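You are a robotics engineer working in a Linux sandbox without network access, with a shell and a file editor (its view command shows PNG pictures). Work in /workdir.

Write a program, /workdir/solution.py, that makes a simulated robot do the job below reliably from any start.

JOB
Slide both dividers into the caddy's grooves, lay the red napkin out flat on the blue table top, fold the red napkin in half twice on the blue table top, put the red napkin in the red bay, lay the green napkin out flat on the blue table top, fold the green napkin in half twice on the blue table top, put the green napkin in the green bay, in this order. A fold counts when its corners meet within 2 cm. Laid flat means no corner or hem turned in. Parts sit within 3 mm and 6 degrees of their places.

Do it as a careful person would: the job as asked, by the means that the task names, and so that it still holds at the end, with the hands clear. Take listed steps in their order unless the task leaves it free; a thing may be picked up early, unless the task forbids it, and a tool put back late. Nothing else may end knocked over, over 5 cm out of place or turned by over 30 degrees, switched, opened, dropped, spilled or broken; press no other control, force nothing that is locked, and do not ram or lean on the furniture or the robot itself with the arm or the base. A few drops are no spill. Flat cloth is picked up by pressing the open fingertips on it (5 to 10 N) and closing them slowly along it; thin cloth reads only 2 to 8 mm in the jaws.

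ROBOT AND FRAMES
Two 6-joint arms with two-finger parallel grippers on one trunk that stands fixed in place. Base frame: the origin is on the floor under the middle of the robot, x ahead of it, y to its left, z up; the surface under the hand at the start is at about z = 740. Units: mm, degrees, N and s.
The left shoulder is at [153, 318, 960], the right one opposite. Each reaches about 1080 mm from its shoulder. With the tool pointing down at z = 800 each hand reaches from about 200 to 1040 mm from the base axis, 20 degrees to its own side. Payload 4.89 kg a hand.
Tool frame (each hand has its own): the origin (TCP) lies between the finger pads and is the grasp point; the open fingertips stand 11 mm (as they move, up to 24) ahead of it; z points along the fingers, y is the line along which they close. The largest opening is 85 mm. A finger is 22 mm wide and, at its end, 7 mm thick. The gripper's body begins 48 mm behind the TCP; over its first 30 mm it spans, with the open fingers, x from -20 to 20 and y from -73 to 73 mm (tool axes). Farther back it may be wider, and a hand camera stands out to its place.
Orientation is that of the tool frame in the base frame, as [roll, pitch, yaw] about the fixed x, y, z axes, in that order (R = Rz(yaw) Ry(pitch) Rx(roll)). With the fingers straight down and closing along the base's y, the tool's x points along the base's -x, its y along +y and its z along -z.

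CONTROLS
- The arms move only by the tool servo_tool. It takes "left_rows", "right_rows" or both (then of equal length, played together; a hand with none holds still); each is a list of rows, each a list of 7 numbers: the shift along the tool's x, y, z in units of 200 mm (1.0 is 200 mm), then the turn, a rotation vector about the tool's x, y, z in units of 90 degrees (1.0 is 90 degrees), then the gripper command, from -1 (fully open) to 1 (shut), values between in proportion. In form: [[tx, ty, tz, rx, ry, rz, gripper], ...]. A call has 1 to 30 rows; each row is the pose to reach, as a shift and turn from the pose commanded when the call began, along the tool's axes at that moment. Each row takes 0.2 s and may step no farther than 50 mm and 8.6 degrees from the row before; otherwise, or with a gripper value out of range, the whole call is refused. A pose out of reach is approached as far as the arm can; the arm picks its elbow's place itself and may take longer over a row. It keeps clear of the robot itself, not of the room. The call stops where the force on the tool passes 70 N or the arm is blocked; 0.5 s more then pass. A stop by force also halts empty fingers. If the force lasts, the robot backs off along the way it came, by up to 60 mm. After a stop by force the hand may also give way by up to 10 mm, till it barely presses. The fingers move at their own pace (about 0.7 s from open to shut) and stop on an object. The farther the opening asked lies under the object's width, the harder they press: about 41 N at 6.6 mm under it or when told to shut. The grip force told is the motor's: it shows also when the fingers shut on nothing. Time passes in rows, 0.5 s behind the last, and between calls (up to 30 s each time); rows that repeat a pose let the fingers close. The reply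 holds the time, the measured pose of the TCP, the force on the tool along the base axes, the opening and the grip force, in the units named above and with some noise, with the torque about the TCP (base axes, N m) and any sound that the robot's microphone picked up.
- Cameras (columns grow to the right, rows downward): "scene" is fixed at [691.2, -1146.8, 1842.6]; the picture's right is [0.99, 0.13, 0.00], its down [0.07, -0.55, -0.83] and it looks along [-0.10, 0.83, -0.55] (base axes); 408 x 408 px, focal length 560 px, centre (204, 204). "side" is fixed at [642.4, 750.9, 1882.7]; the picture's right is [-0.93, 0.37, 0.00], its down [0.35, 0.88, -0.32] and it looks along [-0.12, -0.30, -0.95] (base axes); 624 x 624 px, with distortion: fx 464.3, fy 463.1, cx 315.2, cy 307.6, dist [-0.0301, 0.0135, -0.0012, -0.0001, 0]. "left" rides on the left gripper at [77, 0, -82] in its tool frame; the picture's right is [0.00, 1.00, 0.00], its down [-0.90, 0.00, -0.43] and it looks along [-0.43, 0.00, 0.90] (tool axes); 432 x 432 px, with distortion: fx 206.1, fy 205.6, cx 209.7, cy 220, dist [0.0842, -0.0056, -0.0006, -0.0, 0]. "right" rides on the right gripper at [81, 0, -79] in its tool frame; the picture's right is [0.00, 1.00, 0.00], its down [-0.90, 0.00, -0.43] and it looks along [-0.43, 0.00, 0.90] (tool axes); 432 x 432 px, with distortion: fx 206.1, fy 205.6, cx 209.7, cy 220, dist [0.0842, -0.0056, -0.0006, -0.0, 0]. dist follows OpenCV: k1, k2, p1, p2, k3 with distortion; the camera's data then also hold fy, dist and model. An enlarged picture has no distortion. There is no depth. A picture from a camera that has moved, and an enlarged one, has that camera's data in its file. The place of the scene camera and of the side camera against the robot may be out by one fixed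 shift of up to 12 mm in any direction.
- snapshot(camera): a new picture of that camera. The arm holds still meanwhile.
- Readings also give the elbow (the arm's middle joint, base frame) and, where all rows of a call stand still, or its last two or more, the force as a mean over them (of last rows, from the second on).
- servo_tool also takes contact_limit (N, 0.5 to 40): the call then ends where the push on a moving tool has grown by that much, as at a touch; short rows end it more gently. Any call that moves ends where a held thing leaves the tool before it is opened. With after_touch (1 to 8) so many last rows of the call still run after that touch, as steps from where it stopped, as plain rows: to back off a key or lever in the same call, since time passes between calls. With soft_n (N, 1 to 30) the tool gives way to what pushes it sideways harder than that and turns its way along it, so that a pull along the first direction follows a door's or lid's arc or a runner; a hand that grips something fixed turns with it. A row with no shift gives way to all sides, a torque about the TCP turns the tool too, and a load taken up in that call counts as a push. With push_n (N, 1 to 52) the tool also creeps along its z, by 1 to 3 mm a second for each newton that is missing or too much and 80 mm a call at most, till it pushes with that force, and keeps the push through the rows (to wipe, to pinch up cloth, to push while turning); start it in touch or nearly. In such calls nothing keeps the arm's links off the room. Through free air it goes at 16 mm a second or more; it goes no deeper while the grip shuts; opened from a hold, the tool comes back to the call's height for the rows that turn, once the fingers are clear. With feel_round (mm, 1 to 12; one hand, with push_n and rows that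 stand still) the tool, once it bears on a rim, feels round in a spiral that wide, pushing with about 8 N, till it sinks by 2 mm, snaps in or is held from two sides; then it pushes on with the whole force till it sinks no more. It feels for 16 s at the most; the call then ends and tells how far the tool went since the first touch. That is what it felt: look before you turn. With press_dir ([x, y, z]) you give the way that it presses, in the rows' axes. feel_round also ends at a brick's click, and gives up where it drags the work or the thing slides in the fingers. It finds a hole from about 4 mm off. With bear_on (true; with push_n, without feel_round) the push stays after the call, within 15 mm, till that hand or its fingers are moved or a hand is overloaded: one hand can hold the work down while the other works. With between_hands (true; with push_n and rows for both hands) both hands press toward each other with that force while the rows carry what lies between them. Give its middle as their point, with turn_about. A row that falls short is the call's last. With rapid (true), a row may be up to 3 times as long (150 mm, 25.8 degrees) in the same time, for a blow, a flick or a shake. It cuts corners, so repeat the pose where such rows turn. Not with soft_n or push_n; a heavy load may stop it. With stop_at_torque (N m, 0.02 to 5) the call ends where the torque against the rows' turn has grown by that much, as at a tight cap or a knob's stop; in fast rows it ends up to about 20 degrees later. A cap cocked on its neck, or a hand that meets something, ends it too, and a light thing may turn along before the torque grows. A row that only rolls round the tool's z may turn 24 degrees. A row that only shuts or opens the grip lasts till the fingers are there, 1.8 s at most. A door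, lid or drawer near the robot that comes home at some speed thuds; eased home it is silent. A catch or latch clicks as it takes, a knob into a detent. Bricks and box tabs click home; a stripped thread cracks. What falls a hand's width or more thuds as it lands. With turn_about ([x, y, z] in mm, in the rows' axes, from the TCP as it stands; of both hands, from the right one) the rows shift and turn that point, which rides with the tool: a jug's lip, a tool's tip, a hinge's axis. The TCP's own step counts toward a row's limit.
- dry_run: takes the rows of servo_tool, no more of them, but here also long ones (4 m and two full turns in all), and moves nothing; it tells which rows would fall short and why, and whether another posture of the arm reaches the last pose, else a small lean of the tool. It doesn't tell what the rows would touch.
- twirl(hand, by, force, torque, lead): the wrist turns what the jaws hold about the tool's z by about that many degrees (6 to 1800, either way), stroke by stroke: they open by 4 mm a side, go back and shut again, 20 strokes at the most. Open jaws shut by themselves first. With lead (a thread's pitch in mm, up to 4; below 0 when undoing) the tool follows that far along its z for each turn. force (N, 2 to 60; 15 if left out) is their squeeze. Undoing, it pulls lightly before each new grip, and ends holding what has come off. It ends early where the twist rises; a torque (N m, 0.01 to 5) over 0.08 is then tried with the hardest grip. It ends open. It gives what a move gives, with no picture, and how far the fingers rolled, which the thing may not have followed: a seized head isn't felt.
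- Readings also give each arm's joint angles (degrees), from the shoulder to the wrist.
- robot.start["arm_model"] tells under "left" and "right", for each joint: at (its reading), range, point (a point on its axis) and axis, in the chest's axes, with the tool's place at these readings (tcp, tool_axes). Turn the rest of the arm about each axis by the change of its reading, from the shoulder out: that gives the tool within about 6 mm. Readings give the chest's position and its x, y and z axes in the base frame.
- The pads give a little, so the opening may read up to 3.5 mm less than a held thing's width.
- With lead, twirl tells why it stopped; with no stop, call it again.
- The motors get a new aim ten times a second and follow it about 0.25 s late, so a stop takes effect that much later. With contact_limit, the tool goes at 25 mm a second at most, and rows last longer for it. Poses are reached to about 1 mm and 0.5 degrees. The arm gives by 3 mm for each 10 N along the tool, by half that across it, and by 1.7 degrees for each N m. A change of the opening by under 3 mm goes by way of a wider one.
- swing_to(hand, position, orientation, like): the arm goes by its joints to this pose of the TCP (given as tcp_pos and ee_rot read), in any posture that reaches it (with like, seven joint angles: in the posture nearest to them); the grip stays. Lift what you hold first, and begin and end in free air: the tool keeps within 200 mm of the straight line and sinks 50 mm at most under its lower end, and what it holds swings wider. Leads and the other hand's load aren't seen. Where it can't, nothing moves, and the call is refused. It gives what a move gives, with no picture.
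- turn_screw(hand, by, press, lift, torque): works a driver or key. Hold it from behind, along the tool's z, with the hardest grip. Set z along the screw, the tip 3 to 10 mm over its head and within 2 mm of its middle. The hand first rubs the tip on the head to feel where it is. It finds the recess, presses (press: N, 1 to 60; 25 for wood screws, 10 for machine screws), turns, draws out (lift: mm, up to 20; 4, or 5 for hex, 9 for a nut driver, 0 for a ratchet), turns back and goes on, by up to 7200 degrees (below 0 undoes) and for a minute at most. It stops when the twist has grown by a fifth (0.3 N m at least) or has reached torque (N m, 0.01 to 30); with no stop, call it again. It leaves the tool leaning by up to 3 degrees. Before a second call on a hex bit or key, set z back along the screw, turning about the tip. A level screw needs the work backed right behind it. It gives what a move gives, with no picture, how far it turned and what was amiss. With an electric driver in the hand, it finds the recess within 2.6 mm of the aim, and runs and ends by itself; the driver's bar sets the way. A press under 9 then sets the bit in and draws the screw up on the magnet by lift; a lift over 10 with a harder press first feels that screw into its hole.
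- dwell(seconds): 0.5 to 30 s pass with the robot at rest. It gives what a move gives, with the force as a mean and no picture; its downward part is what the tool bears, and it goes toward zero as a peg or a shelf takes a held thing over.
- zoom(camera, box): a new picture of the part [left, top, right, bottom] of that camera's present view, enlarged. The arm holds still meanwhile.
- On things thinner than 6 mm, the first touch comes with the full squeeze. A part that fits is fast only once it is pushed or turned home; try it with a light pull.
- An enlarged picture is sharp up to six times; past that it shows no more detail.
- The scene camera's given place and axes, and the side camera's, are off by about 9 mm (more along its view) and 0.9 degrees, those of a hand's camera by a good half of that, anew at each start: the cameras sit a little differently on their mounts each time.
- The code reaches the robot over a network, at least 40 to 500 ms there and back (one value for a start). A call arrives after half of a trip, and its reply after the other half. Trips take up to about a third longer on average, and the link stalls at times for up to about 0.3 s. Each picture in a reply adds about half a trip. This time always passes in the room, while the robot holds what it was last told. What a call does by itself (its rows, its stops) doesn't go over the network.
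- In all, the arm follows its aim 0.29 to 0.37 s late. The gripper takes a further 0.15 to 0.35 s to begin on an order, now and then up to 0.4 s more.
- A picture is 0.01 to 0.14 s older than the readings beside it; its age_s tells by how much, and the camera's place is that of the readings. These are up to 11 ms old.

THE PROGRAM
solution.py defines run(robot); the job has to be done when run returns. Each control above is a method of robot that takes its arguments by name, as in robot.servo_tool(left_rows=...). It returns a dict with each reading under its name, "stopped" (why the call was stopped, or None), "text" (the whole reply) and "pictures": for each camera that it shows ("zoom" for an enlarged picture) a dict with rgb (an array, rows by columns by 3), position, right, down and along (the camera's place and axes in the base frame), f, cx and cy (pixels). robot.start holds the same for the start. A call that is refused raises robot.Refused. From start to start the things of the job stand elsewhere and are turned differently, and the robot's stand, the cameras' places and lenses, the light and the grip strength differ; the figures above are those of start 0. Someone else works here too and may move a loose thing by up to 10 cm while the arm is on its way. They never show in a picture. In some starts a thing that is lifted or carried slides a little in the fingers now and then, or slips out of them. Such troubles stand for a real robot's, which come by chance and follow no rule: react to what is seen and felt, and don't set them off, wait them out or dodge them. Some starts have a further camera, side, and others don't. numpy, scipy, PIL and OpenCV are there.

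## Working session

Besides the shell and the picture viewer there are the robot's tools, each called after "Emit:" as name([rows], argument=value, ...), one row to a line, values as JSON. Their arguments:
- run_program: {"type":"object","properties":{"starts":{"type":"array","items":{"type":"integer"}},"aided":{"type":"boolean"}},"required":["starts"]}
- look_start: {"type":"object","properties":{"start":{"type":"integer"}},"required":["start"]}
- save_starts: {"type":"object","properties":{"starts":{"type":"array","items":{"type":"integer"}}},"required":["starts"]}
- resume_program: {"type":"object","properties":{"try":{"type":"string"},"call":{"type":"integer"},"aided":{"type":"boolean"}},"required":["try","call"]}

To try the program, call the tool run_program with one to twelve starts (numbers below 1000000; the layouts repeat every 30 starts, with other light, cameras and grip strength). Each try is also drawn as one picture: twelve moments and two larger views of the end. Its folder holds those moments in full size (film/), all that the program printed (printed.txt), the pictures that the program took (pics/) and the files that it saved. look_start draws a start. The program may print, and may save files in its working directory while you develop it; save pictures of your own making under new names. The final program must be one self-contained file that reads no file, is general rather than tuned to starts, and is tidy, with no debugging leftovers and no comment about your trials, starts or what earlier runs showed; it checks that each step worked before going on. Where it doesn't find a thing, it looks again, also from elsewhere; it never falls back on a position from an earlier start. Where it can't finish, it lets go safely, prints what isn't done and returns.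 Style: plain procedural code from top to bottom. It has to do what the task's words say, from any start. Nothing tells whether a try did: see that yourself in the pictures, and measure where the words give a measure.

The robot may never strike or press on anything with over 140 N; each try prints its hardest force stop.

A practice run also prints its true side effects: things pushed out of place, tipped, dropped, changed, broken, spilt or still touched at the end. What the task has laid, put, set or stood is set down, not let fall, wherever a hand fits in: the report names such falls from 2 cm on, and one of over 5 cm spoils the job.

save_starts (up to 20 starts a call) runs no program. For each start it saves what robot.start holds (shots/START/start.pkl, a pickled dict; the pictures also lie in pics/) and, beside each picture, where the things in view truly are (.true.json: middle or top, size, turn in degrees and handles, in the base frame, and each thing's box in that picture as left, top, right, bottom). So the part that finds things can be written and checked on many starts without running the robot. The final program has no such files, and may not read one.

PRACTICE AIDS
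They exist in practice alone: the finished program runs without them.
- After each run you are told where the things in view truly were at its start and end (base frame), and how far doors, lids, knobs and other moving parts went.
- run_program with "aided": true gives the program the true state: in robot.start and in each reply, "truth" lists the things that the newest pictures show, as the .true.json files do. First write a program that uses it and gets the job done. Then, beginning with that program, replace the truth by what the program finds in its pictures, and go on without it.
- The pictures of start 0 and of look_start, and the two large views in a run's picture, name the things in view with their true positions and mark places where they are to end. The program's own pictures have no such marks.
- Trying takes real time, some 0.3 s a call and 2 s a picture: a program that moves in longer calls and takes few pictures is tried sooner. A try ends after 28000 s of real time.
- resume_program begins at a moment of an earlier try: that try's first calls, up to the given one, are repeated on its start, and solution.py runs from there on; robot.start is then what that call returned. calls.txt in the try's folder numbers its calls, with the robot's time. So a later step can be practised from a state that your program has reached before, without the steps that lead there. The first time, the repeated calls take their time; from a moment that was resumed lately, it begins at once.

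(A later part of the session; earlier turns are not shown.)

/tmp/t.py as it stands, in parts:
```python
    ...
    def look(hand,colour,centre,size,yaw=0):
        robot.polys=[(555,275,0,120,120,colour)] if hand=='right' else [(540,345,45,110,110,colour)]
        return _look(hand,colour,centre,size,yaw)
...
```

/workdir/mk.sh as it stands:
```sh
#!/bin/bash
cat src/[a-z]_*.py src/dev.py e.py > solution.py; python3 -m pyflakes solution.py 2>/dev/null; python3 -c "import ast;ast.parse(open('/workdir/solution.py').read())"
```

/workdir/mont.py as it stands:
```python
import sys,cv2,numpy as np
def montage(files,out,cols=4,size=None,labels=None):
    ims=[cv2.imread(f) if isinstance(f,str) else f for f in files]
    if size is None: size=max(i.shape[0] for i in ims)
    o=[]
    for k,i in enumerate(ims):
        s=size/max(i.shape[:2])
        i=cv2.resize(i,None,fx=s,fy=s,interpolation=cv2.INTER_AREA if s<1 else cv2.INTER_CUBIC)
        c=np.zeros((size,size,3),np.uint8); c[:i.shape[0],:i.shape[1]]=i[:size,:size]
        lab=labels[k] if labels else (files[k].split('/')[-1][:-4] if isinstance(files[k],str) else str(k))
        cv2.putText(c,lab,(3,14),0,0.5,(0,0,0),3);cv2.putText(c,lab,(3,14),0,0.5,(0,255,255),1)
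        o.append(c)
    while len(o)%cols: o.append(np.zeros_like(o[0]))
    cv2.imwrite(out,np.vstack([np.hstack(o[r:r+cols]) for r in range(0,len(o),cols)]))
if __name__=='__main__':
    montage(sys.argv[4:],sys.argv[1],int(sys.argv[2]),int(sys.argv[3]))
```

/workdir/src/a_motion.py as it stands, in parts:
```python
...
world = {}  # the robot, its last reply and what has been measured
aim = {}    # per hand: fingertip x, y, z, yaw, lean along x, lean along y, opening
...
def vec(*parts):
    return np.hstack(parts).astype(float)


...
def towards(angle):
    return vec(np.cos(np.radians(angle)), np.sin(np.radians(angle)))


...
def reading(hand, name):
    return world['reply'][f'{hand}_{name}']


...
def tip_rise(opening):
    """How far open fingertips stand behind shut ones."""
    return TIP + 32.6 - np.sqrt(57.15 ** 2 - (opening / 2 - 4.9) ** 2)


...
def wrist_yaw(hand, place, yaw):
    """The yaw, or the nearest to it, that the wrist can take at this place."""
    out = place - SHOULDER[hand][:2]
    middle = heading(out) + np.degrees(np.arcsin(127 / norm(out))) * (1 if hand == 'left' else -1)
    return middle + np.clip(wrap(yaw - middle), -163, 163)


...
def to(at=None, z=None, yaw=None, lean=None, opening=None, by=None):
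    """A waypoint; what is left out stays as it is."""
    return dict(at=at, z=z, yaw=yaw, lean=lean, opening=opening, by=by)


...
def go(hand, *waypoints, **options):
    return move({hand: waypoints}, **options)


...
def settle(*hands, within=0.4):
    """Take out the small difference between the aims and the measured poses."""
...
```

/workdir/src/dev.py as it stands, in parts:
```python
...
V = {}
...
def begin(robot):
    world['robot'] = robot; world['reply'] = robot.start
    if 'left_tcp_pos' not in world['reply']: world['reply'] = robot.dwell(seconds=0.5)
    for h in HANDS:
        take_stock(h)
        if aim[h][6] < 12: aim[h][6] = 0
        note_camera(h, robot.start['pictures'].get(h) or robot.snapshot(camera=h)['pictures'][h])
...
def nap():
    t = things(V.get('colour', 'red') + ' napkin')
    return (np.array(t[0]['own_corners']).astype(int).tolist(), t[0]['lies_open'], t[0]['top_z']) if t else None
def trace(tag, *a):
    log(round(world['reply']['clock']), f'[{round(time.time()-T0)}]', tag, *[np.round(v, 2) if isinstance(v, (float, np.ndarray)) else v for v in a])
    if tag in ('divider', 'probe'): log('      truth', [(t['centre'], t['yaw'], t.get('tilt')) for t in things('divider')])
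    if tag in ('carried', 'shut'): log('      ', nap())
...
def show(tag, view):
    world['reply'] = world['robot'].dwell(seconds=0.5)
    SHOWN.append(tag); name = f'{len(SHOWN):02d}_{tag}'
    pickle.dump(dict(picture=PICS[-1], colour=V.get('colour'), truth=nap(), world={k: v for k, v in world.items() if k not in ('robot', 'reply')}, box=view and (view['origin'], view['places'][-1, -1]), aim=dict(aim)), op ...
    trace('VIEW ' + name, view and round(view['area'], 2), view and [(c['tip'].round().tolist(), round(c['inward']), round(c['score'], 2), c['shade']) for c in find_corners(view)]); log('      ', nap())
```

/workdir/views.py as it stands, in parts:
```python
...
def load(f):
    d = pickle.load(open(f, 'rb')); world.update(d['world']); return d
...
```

View /workdir/v/a.png

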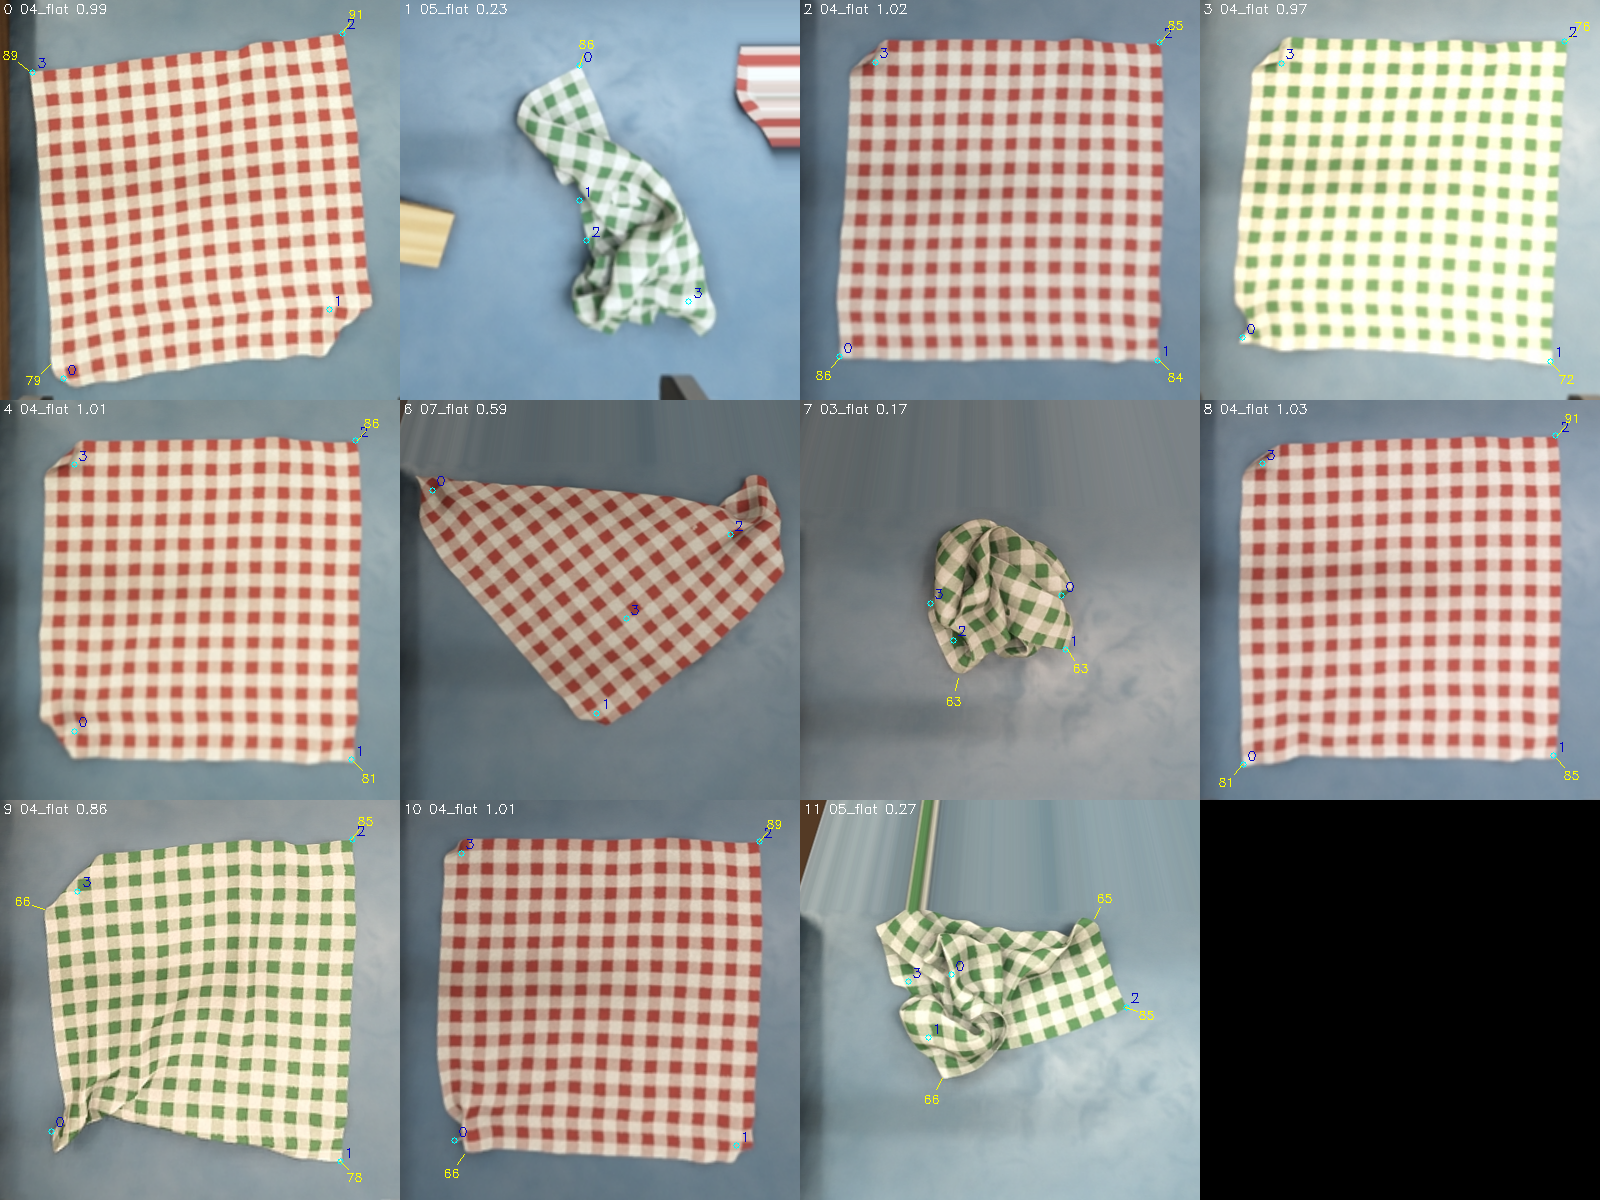

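```bash
cd /workdir; for s in 0 2 3 4 8 9 10; do echo "== $s"; awk '/VIEW .*_triangle/{f=1} f{print} /VIEW .*_flat/{if(f){getline; print; exit}}' runs/034_start$s/log.txt | grep -v down | cut -c1-210; done; grep -h "shut" runs/034_start{0,2,3,4,8,9,10}/log.txt | grep -v left | cut -c1-100
```

```text
== 0
333 [392] VIEW 03_triangle 0.53 [([610.0, 353.0], -176, 0.87, 1), ([376.0, 510.0], -19, 0.6, 2)]
       ([[399, 199, 749], [609, 353, 741], [433, 462, 741], [514, 409, 741]], 0.49, 770.0)
347 [416] shut {'left': (6.9, 1.9, 41.2)}
       ([[399, 199, 749], [591, 351, 740], [433, 462, 741], [512, 406, 741]], 0.5, 769.0)
350 [425] carried {'left': ([380.0, 460.0, 1060.0], 1.9), 'right': ([380.0, 240.0, 1060.0], 1.6)}
       ([[379, 240, 1065], [386, 462, 1043], [336, 524, 815], [314, 261, 795]], 0.21, 1081.0)
354 [435] carried {'left': ([680.0, 460.0, 746.0], 1.9), 'right': ([680.0, 240.0, 746.0], 1.6)}
       ([[680, 238, 751], [677, 458, 741], [411, 504, 741], [423, 202, 748]], 0.9, 767.0)
370 [453] VIEW 04_flat 0.99 [([414.0, 470.0], -37, 0.92, 2), ([451.0, 171.0], 51, 0.9, 1), ([731.0, 192.0], 135, 0.81, 0)]
       ([[743, 204, 741], [678, 457, 741], [415, 469, 741], [452, 175, 748]], 0.95, 752.0)
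== 2
313 [379] VIEW 03_triangle 0.58 [([629.0, 344.0], 173, 0.87, 1)]
       ([[388, 200, 778], [628, 344, 741], [415, 487, 741], [520, 387, 741]], 0.56, 778.0)
325 [409] shut {'left': (8.3, 2.0, 24.8)}
       ([[389, 200, 778], [611, 347, 740], [425, 496, 741], [522, 386, 741]], 0.55, 778.0)
329 [421] carried {'left': ([380.0, 468.0, 1060.0], 2.0), 'right': ([380.0, 232.0, 1060.0], 1.7)}
       ([[369, 223, 1090], [388, 476, 1047], [346, 515, 820], [340, 264, 809]], 0.21, 1090.0)
333 [434] carried {'left': ([680.0, 468.0, 746.0], 2.0), 'right': ([680.0, 232.0, 746.0], 1.7)}
       ([[669, 222, 781], [686, 480, 741], [417, 505, 741], [437, 235, 761]], 0.92, 781.0)
348 [451] VIEW 04_flat 1.02 [([718.0, 202.0], 136, 0.87, 0), ([721.0, 504.0], -136, 0.85, 1), ([418.0, 506.0], -43, 0.85, 2)]
       ([[717, 201, 741], [720, 503, 741], [418, 505, 741], [437, 235, 761]], 0.97, 761.0)
== 3
283 [391] VIEW 03_triangle 0.57 [([417.0, 578.0], -93, 0.76, 2), ([608.0, 354.0], 175, 0.74, 1)]
       ([[405, 201, 751], [609, 354, 742], [416, 576, 746], [488, 391, 741]], 0.56, 769.0)
292 [408] shut {'left': (7.8, 2.2, 19.7)}
       ([[405, 202, 751], [589, 355, 740], [417, 575, 745], [489, 389, 741]], 0.56, 769.0)
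294 [412] again {'left': (2.2, 19.3)}
297 [421] carried {'left': ([380.0, 468.0, 1060.0], 2.2), 'right': ([380.0, 232.0, 1060.0], 2.2)}
       ([[385, 238, 1067], [388, 476, 1039], [307, 502, 813], [353, 249, 829]], 0.19, 1070.0)
301 [430] carried {'left': ([680.0, 468.0, 746.0], 2.2), 'right': ([680.0, 232.0, 746.0], 2.2)}
       ([[684, 236, 752], [697, 481, 741], [417, 510, 744], [438, 245, 752]], 0.91, 758.0)
   STOP 309.3 out of reach | right hand out of reach, approached as far as the arm can: row 3 (row 3: joint 3 at its end (1 is at the shoulder); short by 11.0 mm and 0.0 degrees)
313 [444] VIEW 04_flat 0.97 [([422.0, 518.0], -47, 0.76, 2), ([728.0, 503.0], -138, 0.72, 1)]
       ([[704, 211, 748], [726, 503, 746], [422, 517, 744], [443, 248, 752]], 0.94, 752.0)
== 4
208 [289] VIEW 03_triangle 0.58 [([620.0, 333.0], 171, 0.88, 1), ([434.0, 181.0], 86, 0.7, 1)]
       ([[399, 199, 742], [615, 333, 747], [417, 479, 741], [511, 372, 741]], 0.55, 769.0)
219 [317] shut {'left': (5.8, 2.1, 20.8)}
       ([[400, 199, 742], [597, 335, 740], [425, 486, 741], [511, 370, 741]], 0.56, 767.0)
223 [328] carried {'left': ([380.0, 460.0, 1060.0], 2.1), 'right': ([380.0, 240.0, 1060.0], 2.0)}
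       ([[383, 241, 1059], [383, 469, 1052], [357, 493, 820], [348, 238, 831]], 0.19, 1080.0)
227 [341] carried {'left': ([680.0, 460.0, 746.0], 2.1), 'right': ([680.0, 240.0, 746.0], 2.0)}
       ([[680, 240, 744], [685, 466, 741], [415, 500, 741], [436, 232, 760]], 0.91, 767.0)
   STOP 236.1 out of reach | right hand out of reach, approached as far as the arm can: row 3 (row 3: joint 3 at its end (1 is at the shoulder); short by 11.0 mm and 0.0 degrees)
240 [360] VIEW 04_flat 1.01 [([416.0, 502.0], -42, 0.85, 2), ([720.0, 499.0], -136, 0.82, 1)]
       ([[692, 233, 741], [719, 496, 745], [416, 500, 741], [439, 233, 760]], 0.95, 760.0)
== 8
228 [292] VIEW 03_triangle 0.53 [([619.0, 347.0], 176, 0.89, 1), ([377.0, 511.0], -19, 0.61, 2)]
       ([[419, 188, 743], [617, 348, 743], [442, 470, 741], [538, 396, 741]], 0.5, 774.0)
245 [333] shut {'left': (7.6, 1.8, 42.1)}
       ([[419, 188, 743], [597, 348, 740], [444, 471, 741], [538, 396, 741]], 0.51, 769.0)
249 [344] carried {'left': ([380.0, 460.0, 1060.0], 1.8), 'right': ([380.0, 240.0, 1060.0], 1.4)}
       ([[398, 249, 1048], [388, 471, 1050], [347, 523, 811], [367, 263, 803]], 0.19, 1071.0)
253 [358] carried {'left': ([680.0, 460.0, 746.0], 1.8), 'right': ([680.0, 240.0, 746.0], 1.4)}
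       ([[701, 245, 741], [690, 471, 741], [414, 509, 741], [422, 234, 753]], 0.91, 758.0)
270 [382] VIEW 04_flat 1.02 [([417.0, 504.0], -43, 0.91, 2), ([724.0, 503.0], -136, 0.86, 1), ([730.0, 204.0], 139, 0.84, 0)]
       ([[730, 205, 741], [721, 500, 743], [417, 502, 741], [444, 223, 762]], 0.97, 762.0)
== 9
229 [352] VIEW 03_triangle 0.41 [([568.0, 328.0], 169, 0.88, 1), ([436.0, 556.0], -86, 0.61, 2)]
       ([[391, 183, 741], [568, 328, 741], [436, 553, 747], [499, 385, 741]], 0.41, 769.0)
238 [373] shut {'left': (8.2, 2.2, 21.9)}
       ([[391, 183, 741], [547, 332, 741], [437, 553, 747], [499, 384, 741]], 0.41, 766.0)
241 [386] carried {'left': ([380.0, 460.0, 1060.0], 2.2), 'right': ([380.0, 240.0, 1060.0], 1.9)}
       ([[386, 227, 1052], [385, 466, 1044], [336, 493, 804], [376, 235, 845]], 0.18, 1072.0)
246 [400] carried {'left': ([680.0, 460.0, 746.0], 2.2), 'right': ([680.0, 240.0, 746.0], 1.9)}
       ([[687, 229, 741], [689, 472, 741], [413, 502, 741], [461, 242, 740]], 0.8, 765.0)
   STOP 254.2 out of reach | right hand out of reach, approached as far as the arm can: row 3 (row 3: joint 3 at its end (1 is at the shoulder); short by 10.0 mm and 0.0 degrees)
258 [422] VIEW 04_flat 0.86 [([413.0, 501.0], -39, 0.87, 2), ([718.0, 491.0], -140, 0.79, 1)]
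       ([[690, 217, 742], [719, 491, 741], [413, 503, 741], [462, 242, 740]], 0.83, 767.0)
== 10
205 [265] VIEW 03_triangle 0.58 [([630.0, 336.0], 173, 0.88, 1)]
       ([[410, 184, 743], [627, 337, 741], [421, 489, 741], [549, 394, 741]], 0.55, 765.0)
224 [311] shut {'left': (8.0, 2.5, 9.7)}
       ([[411, 184, 743], [609, 338, 740], [434, 496, 743], [551, 392, 741]], 0.55, 764.0)
226 [318] again {'left': (2.1, 37.9)}
230 [328] carried {'left': ([380.0, 468.0, 1060.0], 2.1), 'right': ([380.0, 232.0, 1060.0], 1.7)}
       ([[397, 227, 1059], [385, 471, 1045], [350, 506, 804], [370, 238, 802]], 0.18, 1071.0)
234 [340] carried {'left': ([680.0, 468.0, 746.0], 2.1), 'right': ([680.0, 232.0, 746.0], 1.7)}
       ([[698, 227, 747], [679, 467, 741], [415, 501, 741], [427, 224, 753]], 0.93, 757.0)
250 [362] VIEW 04_flat 1.01 [([422.0, 513.0], -43, 0.89, 2), ([718.0, 232.0], 145, 0.67, 0)]
       ([[706, 223, 743], [711, 491, 741], [422, 513, 741], [433, 230, 753]], 0.96, 755.0)
311 [332] shut {'right': (5.6, 0.0, 33.0)}
321 [358] shut {'right': (5.4, 1.6, 40.6)}
290 [317] shut {'right': (5.2, 0.1, 20.1)}
301 [343] shut {'right': (3.5, 1.7, 25.1)}
246 [287] shut {'right': (4.3, 0.1, 16.7)}
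268 [343] shut {'right': (9.2, 6.3, 9.4)}
193 [242] shut {'right': (7.1, 4.5, 4.0)}
215 [252] shut {'right': (5.2, 1.4, 41.8)}
215 [299] shut {'right': (10.0, 5.2, 2.4)}
190 [221] shut {'right': (3.2, 1.8, 4.8)}
```

```bash
cd /workdir; for s in 0 2 4 8; do echo "== $s"; grep -n "VIEW" runs/034_start$s/log.txt | cut -c1-40; grep dwell runs/034_start$s/calls.txt; done; head -3 runs/034_start2/calls.txt; cat off.py; cat last.sh; python3 - <<'E'
import pickle
d=pickle.load(open('/workdir/runs/034_start2/04_flat.pkl','rb')); print({k:(v if k not in(('camera','left'),('camera','right')) else '') for k,v in d['world'].items()})
E
```

```text
== 0
36:274 [243] VIEW 01_heap 0.33 [([434.0,
45:300 [309] VIEW 02_kite 0.21 [([468.0,
57:333 [392] VIEW 03_triangle 0.53 [([61
66:370 [453] VIEW 04_flat 0.99 [([414.0,
76:401 [495] VIEW 05_strip 0.54 [([401.0
89:452 [638] VIEW 06_packet 0.29 [([550.
154 273.6 s dwell
163 300.4 s dwell
177 332.7 s dwell
189 369.6 s dwell
200 401.1 s dwell
214 452.1 s dwell
== 2
32:247 [213] VIEW 01_heap 0.33 [([433.0,
41:277 [286] VIEW 02_kite 0.28 [([451.0,
53:313 [379] VIEW 03_triangle 0.58 [([62
62:348 [451] VIEW 04_flat 1.02 [([718.0,
72:380 [493] VIEW 05_strip 0.53 [([402.0
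85:431 [620] VIEW 06_packet 0.28 [([387.
98:471 [723] VIEW 07_bay None None
139 246.9 s dwell
150 277.1 s dwell
166 313.0 s dwell
181 348.1 s dwell
192 379.6 s dwell
208 431.2 s dwell
225 470.9 s dwell
== 4
21:142 [121] VIEW 01_heap 0.33 [([433.0,
31:179 [208] VIEW 02_kite 0.26 [([440.0,
41:208 [289] VIEW 03_triangle 0.58 [([62
51:240 [360] VIEW 04_flat 1.01 [([416.0,
61:276 [418] VIEW 05_strip 0.53 [([400.0
76:324 [514] VIEW 06_packet 0.3 [([410.0
89:360 [619] VIEW 07_bay None None
81 141.7 s dwell
93 178.8 s dwell
104 208.3 s dwell
117 240.0 s dwell
131 275.5 s dwell
147 323.6 s dwell
161 359.5 s dwell
== 8
21:165 [131] VIEW 01_heap 0.33 [([433.0,
30:204 [227] VIEW 02_kite 0.21 [([487.0,
39:228 [292] VIEW 03_triangle 0.53 [([61
48:270 [382] VIEW 04_flat 1.02 [([417.0,
58:313 [439] VIEW 05_strip 0.54 [([401.0
72:371 [586] VIEW 06_packet 0.28 [([544.
86 165.4 s dwell
98 204.3 s dwell
108 228.3 s dwell
121 270.3 s dwell
132 313.3 s dwell
147 371.3 s dwell
1 2.7 s servo_tool
2 4.9 s servo_tool
3 5.0 s zoom
import glob, json, sys, cv2, numpy as np
for f in sorted(glob.glob('/workdir/src/[a-z]_*.py')): exec(open(f).read())
def loadpic(f):
    j = json.load(open(f[:-4] + '.json')); j['rgb'] = cv2.imread(f)[..., ::-1].copy(); return camera_data(j)
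def zooms(run): return sorted(glob.glob(f'/workdir/runs/{run}/pics/*zoom.png'), key=lambda f: int(f.split('/')[-1].split('_')[0]))
def save(name, im): cv2.imwrite('/workdir/v/' + name, np.clip(im, 0, 255).astype(np.uint8)[..., ::-1] if im.ndim == 3 else np.clip(im, 0, 255).astype(np.uint8))
def tile(ims, cols):
    h, w = max(i.shape[0] for i in ims), max(i.shape[1] for i in ims); out = np.zeros((h * ((len(ims) + cols - 1) // cols), w * cols, 3))
    for k, i in enumerate(ims): out[k // cols * h:, k % cols * w:][:i.shape[0], :i.shape[1]] = i if i.ndim == 3 else i[..., None]
    return out
np.set_printoptions(precision=2, suppress=True, linewidth=170)
#!/bin/bash
# last.sh cols size : montage of the newest run's own zooms
d=$(ls -d runs/*/ | tail -1); tail -1 $d/calls.txt
python3 mont.py v/a.png ${1:-3} ${2:-500} $(ls $d/pics/*zoom.png | tail -${3:-12})
{('camera', 'left'): '', ('error', 'left'): array([ 5.20355219, -2.14441594,  1.15800813, -0.53807661,  0.48215409,
       -0.4913027 ]), ('camera', 'right'): '', ('error', 'right'): array([-4.61583549, -1.97514363, -3.38247601, -0.45093699,  0.16018517,
       -0.50813239]), 'z': 740.0, 'table': array([[319., -88.],
       [892., 857.]]), 'caddy': array([5.89122938e+02, 4.52790582e+01, 7.46000000e+02, 1.31913674e-02])}
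```

```bash
cd /workdir; for s in 2 8 10 3; do echo "== $s"; awk '/VIEW .*_strip/{f=1} f{print}' runs/034_start$s/log.txt | grep -v down | sed 's/\.0\b//g' | cut -c1-170; done
```

```text
== 2
380 [493] VIEW 05_strip 0.53 [([402, 190], 45, 0.89, 0), ([555, 190], 136, 0.87, 0), ([402, 499], -49, 0.87, 1), ([555, 501], -135, 0.75, 1)]
       ([[554, 191, 741], [553, 495, 743], [551, 499, 742], [523, 227, 741]], 0.51, 751)
380 [493] fold 2 at [404.4 343.9] [558.  343.5]
403 [540] shut {'left': (3, 2.8, 24.6), 'right': (6.2, 6.2, 2.2)}
       ([[555, 224, 741], [553, 461, 742], [549, 469, 743], [523, 255, 741]], 0.4, 771)
405 [546] again {'right': (2.8, 24.7)}
408 [556] carried {'left': ([418, 344, 890], 2.8), 'right': ([545, 344, 890], 2.8)}
       ([[550, 324, 768], [549, 365, 770], [533, 369, 757], [529, 353, 784]], 0.07, 920)
414 [582] carried {'left': ([302, 354, 760], 2.8), 'right': ([302, 226, 760], 2.8)}
       ([[280, 218, 642], [319, 218, 640], [323, 234, 627], [306, 236, 654]], 0.07, 786)
418 [603] carried {'left': ([510, 354, 750], 2.8), 'right': ([510, 226, 750], 3.4)}
       ([[391, 216, 744], [397, 215, 741], [382, 224, 741], [390, 217, 741]], 0.23, 776)
431 [620] VIEW 06_packet 0.28 [([387, 371], -44, 0.88, 0), ([547, 213], 133, 0.88, 0), ([544, 371], -131, 0.76, 0)]
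       ([[392, 216, 745], [397, 215, 741], [382, 224, 741], [391, 217, 741]], 0.25, 756)
431 [620] packet [465.7 291.1] -0.47 [162.9 156.9]
446 [652] shut {'left': (10.5, 8, 7.5), 'right': (9.2, 6.3, 6.9)}
       ([[392, 214, 744], [395, 214, 741], [380, 223, 741], [389, 216, 741]], 0.23, 761)
449 [663] again {'left': (2.9, 24.7), 'right': (2.1, 25.2)}
452 [680] carried {'left': ([405, 355, 950], 2.9), 'right': ([404, 229, 950], 2.1)}
       ([[392, 225, 812], [411, 223, 810], [406, 296, 773], [404, 296, 780]], 0.08, 965)
456 [689] carried {'left': ([400, 108, 950], 2.9), 'right': ([400, -18, 950], 2.1)}
       ([[395, -22, 814], [408, -24, 812], [408, 62, 772], [403, 63, 780]], 0.08, 964)
460 [708] carried {'left': ([520, 108, 758], 2.9), 'right': ([520, -18, 758], 2.1)}
       ([[384, -18, 747], [399, -25, 747], [407, 55, 747], [397, 62, 747]], 0.25, 775)
471 [723] VIEW 07_bay None None
       ([[384, -17, 747], [398, -25, 747], [407, 55, 747], [397, 62, 747]], 0.28, 776)
== 8
313 [439] VIEW 05_strip 0.54 [([401, 502], -49, 0.88, 1), ([401, 189], 46, 0.88, 0), ([553, 190], 134, 0.84, 0), ([551, 501], -131, 0.6, 1)]
       ([[554, 190, 741], [551, 490, 744], [549, 499, 742], [519, 227, 741]], 0.53, 750)
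313 [439] fold 2 at [401.  345.1] [554.5 345.5]
   STOP 339.8 stopped in row 16 (left hand): the force on the tool passed its limit at 70 N (the readings are from after the stop); the commanded pose is now the measured
340 [497] shut {'left': (-2.3, 2.6, 41.9), 'right': (0.7, 2.9, 41.8)}
       ([[557, 226, 741], [549, 463, 744], [545, 474, 741], [521, 257, 741]], 0.42, 770)
344 [510] again {'left': (2.6, 41.9), 'right': (2.9, 42)}
346 [519] carried {'left': ([414, 345, 890], 2.6), 'right': ([541, 345, 890], 2.9)}
       ([[553, 329, 769], [546, 363, 771], [532, 364, 753], [534, 354, 783]], 0.07, 920)
353 [546] carried {'left': ([302, 354, 760], 2.6), 'right': ([302, 226, 760], 2.9)}
       ([[288, 216, 641], [319, 222, 639], [320, 236, 623], [311, 234, 650]], 0.07, 788)
357 [567] carried {'left': ([510, 354, 750], 2.6), 'right': ([510, 226, 750], 2.9)}
       ([[391, 216, 741], [396, 222, 741], [379, 229, 741], [391, 218, 741]], 0.23, 777)
371 [586] VIEW 06_packet 0.28 [([544, 212], 133, 0.84, 0), ([547, 368], -133, 0.83, 0), ([390, 374], -46, 0.74, 0), ([391, 218], 54, 0.61, 1)]
       ([[390, 218, 741], [396, 223, 741], [379, 230, 741], [391, 220, 741]], 0.26, 753)
371 [586] packet [465.6 292.4] -2.92 [160.9 156.2]
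383 [613] shut {'left': (6.3, 4.4, 5.1), 'right': (6.3, 0, 34.1)}
       ([[388, 215, 741], [394, 220, 741], [376, 227, 741], [389, 217, 741]], 0.25, 755)
390 [638] again {'left': (4.1, 4.6)}
== 10
295 [446] VIEW 05_strip 0.53 [([401, 497], -47, 0.86, 1), ([530, 181], 141, 0.8, 0), ([551, 491], -141, 0.74, 2)]
       ([[528, 186, 750], [537, 470, 742], [550, 490, 744], [516, 206, 741]], 0.5, 758)
295 [446] fold 2 at [394.3 342.8] [545.5 335.1]
   STOP 313.1 stopped in row 12 (left hand): the force on the tool passed its limit at 70 N (the readings are from after the stop); the commanded pose is now the measured
313 [476] shut {'left': (1, 20, 0), 'right': (1.7, 18.3, 0.6)}
       ([[534, 218, 749], [535, 443, 742], [548, 465, 744], [521, 236, 741]], 0.41, 769)
315 [481] again {'left': (2.6, 23.8), 'right': (12, 30.9)}
318 [489] carried {'left': ([406, 342, 890], 2.6), 'right': ([533, 336, 890], 12)}
       ([[537, 322, 773], [531, 342, 776], [530, 350, 755], [519, 341, 778]], 0.07, 916)
324 [511] carried {'left': ([302, 354, 760], 2.6), 'right': ([302, 226, 760], 2.8)}
       ([[278, 223, 649], [299, 226, 646], [306, 224, 629], [296, 239, 655]], 0.08, 786)
328 [525] carried {'left': ([510, 354, 750], 2.6), 'right': ([510, 226, 750], 3.2)}
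       ([[396, 221, 755], [400, 217, 748], [383, 220, 742], [410, 236, 743]], 0.23, 777)
341 [538] VIEW 06_packet 0.28 [([545, 213], 132, 0.88, 0), ([540, 367], -133, 0.85, 0), ([382, 219], 37, 0.63, 2)]
       ([[397, 221, 755], [401, 216, 748], [384, 219, 742], [411, 236, 743]], 0.25, 759)
341 [538] packet [463.7 289.7] 0.01 [161.5 153.9]
357 [564] shut {'left': (8, 2.5, 27), 'right': (9.7, 3.8, 5.6)}
       ([[396, 224, 755], [400, 217, 748], [383, 221, 741], [410, 239, 743]], 0.22, 762)
363 [592] again {'right': (3.8, 4.4)}
367 [607] carried {'left': ([401, 353, 950], 2.5), 'right': ([401, 227, 950], 3)}
       ([[380, 225, 838], [402, 221, 820], [405, 208, 814], [400, 235, 842]], 0.08, 969)
369 [617] carried {'left': ([398, 108, 950], 2.5), 'right': ([398, -18, 950], 3)}
       ([[381, -20, 837], [404, -24, 820], [407, -37, 814], [401, -11, 841]], 0.08, 968)
373 [637] carried {'left': ([518, 108, 758], 2.5), 'right': ([518, -18, 758], 3)}
       ([[412, -25, 767], [425, 2, 747], [419, -30, 747], [415, -8, 758]], 0.22, 776)
384 [655] VIEW 07_bay None None
       ([[429, -29, 770], [441, 3, 747], [425, -32, 747], [433, -8, 760]], 0.24, 773)
== 3
350 [497] VIEW 05_strip 0.52 [([401, 499], -46, 0.78, 1), ([400, 191], 46, 0.73, 0), ([553, 499], -133, 0.73, 1), ([547, 197], 125, 0.64, 1)]
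       ([[546, 198, 748], [551, 498, 747], [549, 501, 741], [520, 229, 741]], 0.52, 751)
350 [497] fold 2 at [402.  345.6] [553.4 345.8]
372 [545] shut {'left': (47.7, 2.5, 19.8), 'right': (4.8, 12.6, 15.9)}
       ([[547, 231, 748], [553, 466, 746], [550, 474, 741], [519, 257, 741]], 0.42, 771)
374 [555] again {'left': (2.5, 19.9), 'right': (2.8, 20)}
376 [567] carried {'left': ([414, 346, 890], 2.5), 'right': ([541, 346, 890], 2.8)}
       ([[548, 333, 775], [539, 359, 768], [527, 347, 754], [521, 352, 791]], 0.07, 918)
383 [599] carried {'left': ([302, 354, 760], 2.5), 'right': ([302, 226, 760], 2.8)}
       ([[278, 222, 649], [312, 219, 636], [300, 230, 620], [304, 242, 659]], 0.07, 785)
386 [620] carried {'left': ([510, 354, 750], 2.5), 'right': ([510, 226, 750], 3.1)}
       ([[394, 226, 761], [391, 216, 741], [372, 227, 742], [409, 240, 743]], 0.24, 775)
399 [637] VIEW 06_packet 0.28 [([541, 211], 132, 0.81, 0), ([388, 373], -48, 0.74, 0), ([373, 226], 43, 0.67, 2), ([533, 370], -123, 0.65, 1)]
       ([[396, 226, 761], [392, 216, 741], [373, 226, 744], [410, 239, 743]], 0.26, 763)
399 [637] packet [459.6 292.2] -1.8 [163.3 155. ]
410 [664] shut {'left': (10.3, 2.7, 19.9), 'right': (5.7, 4.3, 6.6)}
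       ([[394, 226, 759], [388, 218, 741], [370, 229, 742], [408, 241, 743]], 0.24, 763)
412 [674] again {'left': (3, 19.9), 'right': (3.2, 19.5)}
415 [689] carried {'left': ([400, 357, 950], 2.8), 'right': ([396, 231, 950], 3.2)}
       ([[376, 224, 837], [394, 221, 809], [384, 232, 797], [394, 244, 848]], 0.07, 966)
419 [703] carried {'left': ([652, 108, 950], 2.8), 'right': ([652, -18, 950], 3.2)}
       ([[630, -23, 837], [648, -24, 808], [636, -13, 797], [648, -2, 848]], 0.07, 965)
424 [725] carried {'left': ([772, 108, 758], 2.8), 'right': ([772, -18, 758], 3.2)}
       None
434 [739] VIEW 07_bay None None
       ([[655, -23, 767], [685, -22, 747], [628, -12, 750], [668, -8, 759]], 0.25, 774)
```

```bash
cd /workdir; cp e.py e034.py; cat >> src/dev.py <<'E'
def restore(path):
    d = pickle.load(open('/workdir/runs/' + path, 'rb')); world.update(d['world']); V['colour'] = d['colour']; return d
def run_number(): return int(re.findall(r'(\d+)_start', os.getcwd())[-1])
E
cat > e.py <<'E'
def brush(hand, tip, inward, height):
    along = towards(inward)
    go(hand, to(tip + 75 * along, world['z'] + 60, wrist_yaw(hand, tip, inward + 90), (0, 0), 0), to(z=world['z'] + 12))
    settle(hand, within=0.7)
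    go(hand, to(z=world['z'] + height), step=4)
    settle(hand, within=0.4); trace('brush', reading(hand, 'force'))
    go(hand, to(tip - 10 * along), to(z=world['z'] + 30), step=8)
def run(robot):
    begin(robot); print(os.getcwd(), time.strftime('%X'))
    restore('034_start2/04_flat.pkl'); colour = V['colour']; n = run_number()
    brush('left', vec(418, 203), 45, (2.5, 4)[n % 2])
    view = look('left', colour, (560, 350), 420); show('flat', view); print('flat', nap(), time.strftime('%X'))
E
./mk.sh
```

```text
(no output)
```

Emit:
resume_program(try="034_start2", call=181, aided=true)

```text
start 2: the program ran to its end; ended at 371 s after 15 calls; force stops 0; side effects: none; picture: runs/035_start2/film.png
truly, at the start (base frame, mm): divider middle [545.0, 345.0, 766.0], turned -118.0 degrees; divider middle [686.0, 343.0, 766.0], turned -81.0 degrees; red napkin middle [475.0, 701.0, 759.0], its own corners [[462.0, 781.0, 741.0], [390.0, 681.0, 764.0], [434.0, 593.0, 741.0], [567.0, 773.0, 741.0]], 31% lying open; blue table top top [608.0, 380.0, 740.0], turned -90.0 degrees; red bay top [463.0, 45.0, 746.0], turned -90.0 degrees; green napkin middle [695.0, 690.0, 757.0], its own corners [[692.0, 796.0, 759.0], [682.0, 703.0, 741.0], [690.0, 562.0, 741.0], [730.0, 737.0, 741.0]], 25% lying open; green bay top [715.0, 45.0, 746.0], turned -90.0 degrees; table caddy middle [589.0, 45.0, 762.0], turned -90.0 degrees; light switch rocker middle [884.0, -200.0, 1143.0], turned to 7.0 degrees (shut -7.0, open 7.0)
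truly, at the end (base frame, mm): divider middle [567.0, 45.0, 772.0], turned -90.0 degrees; divider middle [611.0, 45.0, 772.0], turned -90.0 degrees; red napkin middle [518.0, 310.0, 741.0], its own corners [[665.0, 155.0, 741.0], [674.0, 455.0, 741.0], [372.0, 464.0, 741.0], [371.0, 176.0, 761.0]], 98% lying open; blue table top top [608.0, 380.0, 740.0], turned -90.0 degrees; red bay top [463.0, 45.0, 746.0], turned -90.0 degrees; green napkin middle [695.0, 690.0, 757.0], its own corners [[692.0, 796.0, 759.0], [682.0, 703.0, 741.0], [690.0, 562.0, 741.0], [730.0, 737.0, 741.0]], 25% lying open; green bay top [715.0, 45.0, 746.0], turned -90.0 degrees; table caddy middle [589.0, 45.0, 762.0], turned -90.0 degrees
truly, parts that move: light switch rocker turns from -7 (shut) to 7 (open) degrees: 7 at the start, 7 to 7 on the way, 7 at the end
/workdir/runs/035_start2 13:22:44
flat ([[665, 155, 741], [674, 455, 741], [372, 464, 741], [371, 176, 761]], 0.98, 761.0) 13:23:06
```

Emit:
resume_program(try="034_start4", call=117, aided=true)

```text
start 4: the program ran to its end; ended at 262 s after 13 calls; force stops 0; side effects: none; picture: runs/036_start4/film.png
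truly, at the start (base frame, mm): divider middle [560.0, 312.0, 766.0], turned -92.0 degrees; divider middle [656.0, 281.0, 766.0], turned -73.0 degrees; red napkin middle [475.0, 701.0, 759.0], its own corners [[462.0, 781.0, 741.0], [390.0, 681.0, 764.0], [434.0, 593.0, 741.0], [567.0, 773.0, 741.0]], 31% lying open; blue table top top [608.0, 380.0, 740.0], turned -90.0 degrees; red bay top [463.0, 45.0, 746.0], turned -90.0 degrees; green napkin middle [695.0, 690.0, 757.0], its own corners [[692.0, 796.0, 759.0], [682.0, 703.0, 741.0], [690.0, 562.0, 741.0], [730.0, 737.0, 741.0]], 25% lying open; green bay top [715.0, 45.0, 746.0], turned -90.0 degrees; table caddy middle [589.0, 45.0, 762.0], turned -90.0 degrees; light switch rocker middle [884.0, -200.0, 1143.0], turned to 7.0 degrees (shut -7.0, open 7.0)
truly, at the end (base frame, mm): divider middle [567.0, 44.0, 772.0], turned -90.0 degrees; divider middle [611.0, 44.0, 772.0], turned -90.0 degrees; red napkin middle [567.0, 352.0, 741.0], its own corners [[692.0, 233.0, 741.0], [719.0, 496.0, 745.0], [416.0, 500.0, 741.0], [423.0, 214.0, 760.0]], 96% lying open; blue table top top [608.0, 380.0, 740.0], turned -90.0 degrees; red bay top [463.0, 45.0, 746.0], turned -90.0 degrees; green napkin middle [695.0, 690.0, 757.0], its own corners [[692.0, 796.0, 759.0], [682.0, 703.0, 741.0], [690.0, 562.0, 741.0], [730.0, 737.0, 741.0]], 25% lying open; green bay top [715.0, 45.0, 746.0], turned -90.0 degrees; table caddy middle [589.0, 45.0, 762.0], turned -90.0 degrees
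truly, parts that move: light switch rocker turns from -7 (shut) to 7 (open) degrees: 7 at the start, 7 to 7 on the way, 7 at the end
/workdir/runs/036_start4 13:28:18
flat ([[692, 233, 741], [719, 496, 745], [416, 500, 741], [423, 214, 760]], 0.96, 760.0) 13:28:36
```

```bash
cd /workdir; cat >> src/dev.py <<'E'
def peek(tag, centre, size=110, hand='left'):
    show(tag, look(hand, V['colour'], centre, size, aim[hand][3])); print(tag, nap())
def hover(hand, at, yaw, opening=0, height=12):
    go(hand, to(z=max(aim[hand][2], world['z'] + 60)), to(at, world['z'] + 60, wrist_yaw(hand, vec(at), yaw), (0, 0), opening), to(z=world['z'] + height - tip_rise(opening)))
    settle(hand, within=0.7)
E
cat > e.py <<'E'
def run(robot):
    begin(robot)
    restore('034_start4/04_flat.pkl'); colour = V['colour']; z = 740
    tip, u = vec(414, 203), towards(45)
    hover('left', tip + 70 * u, -45); go('left', to(z=z + 2), step=4); settle('left')
    for d in (50, 40, 30, 22):
        go('left', to(tip + d * u), step=5); print(d, nap()[0][3], reading('left', 'force'))
    go('left', to(z=z - 2), *[to()] * 15); print('pressed', nap()[0][3], reading('left', 'force'))
    go('left', to(z=z + 30), step=10); print('lifted', nap()[0][3])
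    peek('a', tip + 20 * u)
    tip0, u0 = vec(721, 200), towards(135)
    hover('left', tip0 + 42 * u0, 45); go('left', to(z=z), step=4); print('on tuck', nap()[0][0], reading('left', 'force'))
    for d in (55, 70, 85, 100):
        go('left', to(tip0 + d * u0), step=5); print(d, nap()[0][0], reading('left', 'force'))
    go('left', to(z=z + 30), step=10)
    peek('b', tip0 + 50 * u0, 160)
E
./mk.sh
```

```text
(no output)
```

Emit:
resume_program(try="034_start4", call=117, aided=true)

```text
start 4: the program ran to its end; ended at 279 s after 27 calls; force stops 0; side effects: napkin red is still touched; picture: runs/037_start4/film.png
truly, at the start (base frame, mm): divider middle [560.0, 312.0, 766.0], turned -92.0 degrees; divider middle [656.0, 281.0, 766.0], turned -73.0 degrees; red napkin middle [475.0, 701.0, 759.0], its own corners [[462.0, 781.0, 741.0], [390.0, 681.0, 764.0], [434.0, 593.0, 741.0], [567.0, 773.0, 741.0]], 31% lying open; blue table top top [608.0, 380.0, 740.0], turned -90.0 degrees; red bay top [463.0, 45.0, 746.0], turned -90.0 degrees; green napkin middle [695.0, 690.0, 757.0], its own corners [[692.0, 796.0, 759.0], [682.0, 703.0, 741.0], [690.0, 562.0, 741.0], [730.0, 737.0, 741.0]], 25% lying open; green bay top [715.0, 45.0, 746.0], turned -90.0 degrees; table caddy middle [589.0, 45.0, 762.0], turned -90.0 degrees; light switch rocker middle [884.0, -200.0, 1143.0], turned to 7.0 degrees (shut -7.0, open 7.0)
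truly, at the end (base frame, mm): divider middle [567.0, 44.0, 772.0], turned -90.0 degrees; divider middle [611.0, 44.0, 772.0], turned -90.0 degrees; red napkin middle [553.0, 340.0, 741.0], its own corners [[694.0, 215.0, 741.0], [706.0, 484.0, 745.0], [403.0, 490.0, 741.0], [424.0, 217.0, 760.0]], 97% lying open; blue table top top [608.0, 380.0, 740.0], turned -90.0 degrees; red bay top [463.0, 45.0, 746.0], turned -90.0 degrees; green napkin middle [695.0, 690.0, 757.0], its own corners [[692.0, 796.0, 759.0], [682.0, 703.0, 741.0], [690.0, 562.0, 741.0], [730.0, 737.0, 741.0]], 25% lying open; green bay top [715.0, 45.0, 746.0], turned -90.0 degrees; table caddy middle [589.0, 45.0, 762.0], turned -90.0 degrees
truly, parts that move: light switch rocker turns from -7 (shut) to 7 (open) degrees: 7 at the start, 7 to 7 on the way, 7 at the end
50 [438, 232, 761] [-0.1, 0.3, 0.2]
40 [431, 224, 761] [-0.4, 0.5, -0.1]
30 [425, 217, 761] [-0.1, 0.3, 0.0]
22 [418, 211, 763] [0.0, 0.3, 0.2]
pressed [418, 210, 763] [0.1, -0.5, 2.4]
lifted [424, 217, 760]
a ([[694, 215, 741], [706, 484, 745], [403, 490, 741], [424, 217, 760]], 0.97, 761.0)
on tuck [694, 215, 741] [-0.5, -0.1, -0.3]
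55 [694, 215, 741] [0.4, -0.1, -0.1]
70 [694, 215, 741] [0.4, -0.6, 0.4]
85 [694, 215, 741] [0.4, 0.3, -0.6]
100 [694, 215, 741] [0.3, -0.7, -0.2]
b ([[694, 215, 741], [706, 484, 745], [403, 490, 741], [424, 217, 760]], 0.97, 761.0)
```

```bash
cd /workdir; ./last.sh 2 432 2
```

```text
144 279.1 s dwell
```

View /workdir/v/a.png

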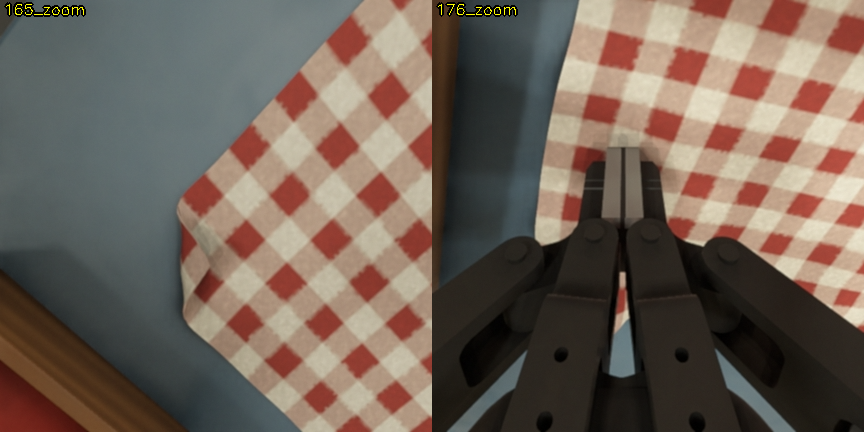

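```bash
cd /workdir; grep STOP runs/037_start4/log.txt | cut -c1-330; cat > e.py <<'E'
def run(robot):
    begin(robot)
    restore('034_start4/04_flat.pkl'); colour = V['colour']; z = 740
    tip, u = vec(414, 203), towards(45)
    hover('left', tip + 70 * u, -45)
    for d, h in ((40, 12), (30, 12), (22, 11), (16, 8), (13, 4), (13, -1), (13, -4)):
        go('left', to(tip + d * u, z + h), step=5); print(d, h, nap()[0][3], nap()[0][2], reading('left', 'force'))
    go('left', *[to()] * 10); print('pressed', nap()[0][3], reading('left', 'force'))
    go('left', to(z=z + 30), step=10); print('lifted', nap()[0][3])
    peek('a', tip + 20 * u)
    hover('left', tip + 25 * u, -45); go('left', to(z=z - 4), *[to()] * 10, step=4); print('pressed', nap()[0][3], reading('left', 'force'))
    go('left', to(z=z + 30), step=10); print('lifted', nap()[0][3])
    peek('b', tip + 20 * u)
E
./mk.sh
```

```text
   STOP 265.8 out of reach | left hand out of reach, approached as far as the arm can: row 10 (row 10: the arm would meet the other arm; short by 20.0 mm and 7.0 degrees)
   STOP 272.2 out of reach | left hand out of reach, approached as far as the arm can: row 3 (row 3: the arm would meet the other arm; short by 8.0 mm and 0.0 degrees)
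   STOP 273.2 out of reach | left hand out of reach, approached as far as the arm can: row 1 (row 1: the arm would meet the other arm; short by 5.0 mm and 0.0 degrees)
   STOP 274.2 out of reach | left hand out of reach, approached as far as the arm can: row 1 (row 1: the arm would meet the other arm; short by 5.0 mm and 0.0 degrees)
   STOP 275.2 out of reach | left hand out of reach, approached as far as the arm can: row 1 (row 1: the arm would meet the other arm; short by 5.0 mm and 0.0 degrees)
   STOP 276.2 out of reach | left hand out of reach, approached as far as the arm can: row 1 (row 1: the arm would meet the other arm; short by 8.0 mm and 0.0 degrees)
   STOP 277.2 out of reach | left hand out of reach, approached as far as the arm can: row 1 (row 1: the arm would meet the other arm; short by 31.0 mm and 0.0 degrees)
```

Emit:
resume_program(try="034_start4", call=117, aided=true)

```text
start 4: the program ran to its end; ended at 277 s after 26 calls; force stops 0; side effects: none; picture: runs/038_start4/film.png
truly, at the start (base frame, mm): divider middle [560.0, 312.0, 766.0], turned -92.0 degrees; divider middle [656.0, 281.0, 766.0], turned -73.0 degrees; red napkin middle [475.0, 701.0, 759.0], its own corners [[462.0, 781.0, 741.0], [390.0, 681.0, 764.0], [434.0, 593.0, 741.0], [567.0, 773.0, 741.0]], 31% lying open; blue table top top [608.0, 380.0, 740.0], turned -90.0 degrees; red bay top [463.0, 45.0, 746.0], turned -90.0 degrees; green napkin middle [695.0, 690.0, 757.0], its own corners [[692.0, 796.0, 759.0], [682.0, 703.0, 741.0], [690.0, 562.0, 741.0], [730.0, 737.0, 741.0]], 25% lying open; green bay top [715.0, 45.0, 746.0], turned -90.0 degrees; table caddy middle [589.0, 45.0, 762.0], turned -90.0 degrees; light switch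 rocker middle [884.0, -200.0, 1143.0], turned to 7.0 degrees (shut -7.0, open 7.0)
truly, at the end (base frame, mm): divider middle [567.0, 44.0, 772.0], turned -90.0 degrees; divider middle [611.0, 44.0, 772.0], turned -90.0 degrees; red napkin middle [543.0, 323.0, 741.0], its own corners [[690.0, 197.0, 741.0], [689.0, 475.0, 745.0], [385.0, 465.0, 741.0], [410.0, 181.0, 763.0]], 97% lying open; blue table top top [608.0, 380.0, 740.0], turned -90.0 degrees; red bay top [463.0, 45.0, 746.0], turned -90.0 degrees; green napkin middle [695.0, 690.0, 757.0], its own corners [[692.0, 796.0, 759.0], [682.0, 703.0, 741.0], [690.0, 562.0, 741.0], [730.0, 737.0, 741.0]], 25% lying open; green bay top [715.0, 45.0, 746.0], turned -90.0 degrees; table caddy middle [589.0, 45.0, 762.0], turned -90.0 degrees
truly, parts that move: light switch rocker turns from -7 (shut) to 7 (open) degrees: 7 at the start, 7 to 7 on the way, 7 at the end
40 12 [430, 224, 763] [416, 500, 741] [0.4, -0.8, -1.1]
30 12 [424, 215, 760] [416, 500, 741] [0.2, -0.5, -0.7]
22 11 [418, 210, 753] [416, 500, 741] [0.6, 0.3, -0.1]
16 8 [417, 208, 746] [416, 500, 741] [-0.7, -0.6, 0.3]
13 4 [416, 207, 742] [416, 500, 741] [-0.8, -0.5, -0.3]
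13 -1 [417, 206, 740] [416, 500, 741] [-6.5, 1.6, 25.3]
13 -4 [417, 206, 740] [416, 500, 741] [1.5, -1.4, 7.6]
pressed [417, 206, 740] [0.3, 0.4, 0.7]
lifted [423, 214, 760]
a ([[692, 233, 741], [719, 496, 745], [416, 500, 741], [423, 214, 760]], 0.96, 760.0)
pressed [431, 221, 753] [0.4, 0.6, 4.5]
lifted [429, 221, 781]
b ([[690, 197, 741], [689, 475, 745], [385, 465, 741], [410, 181, 763]], 0.97, 763.0)
```

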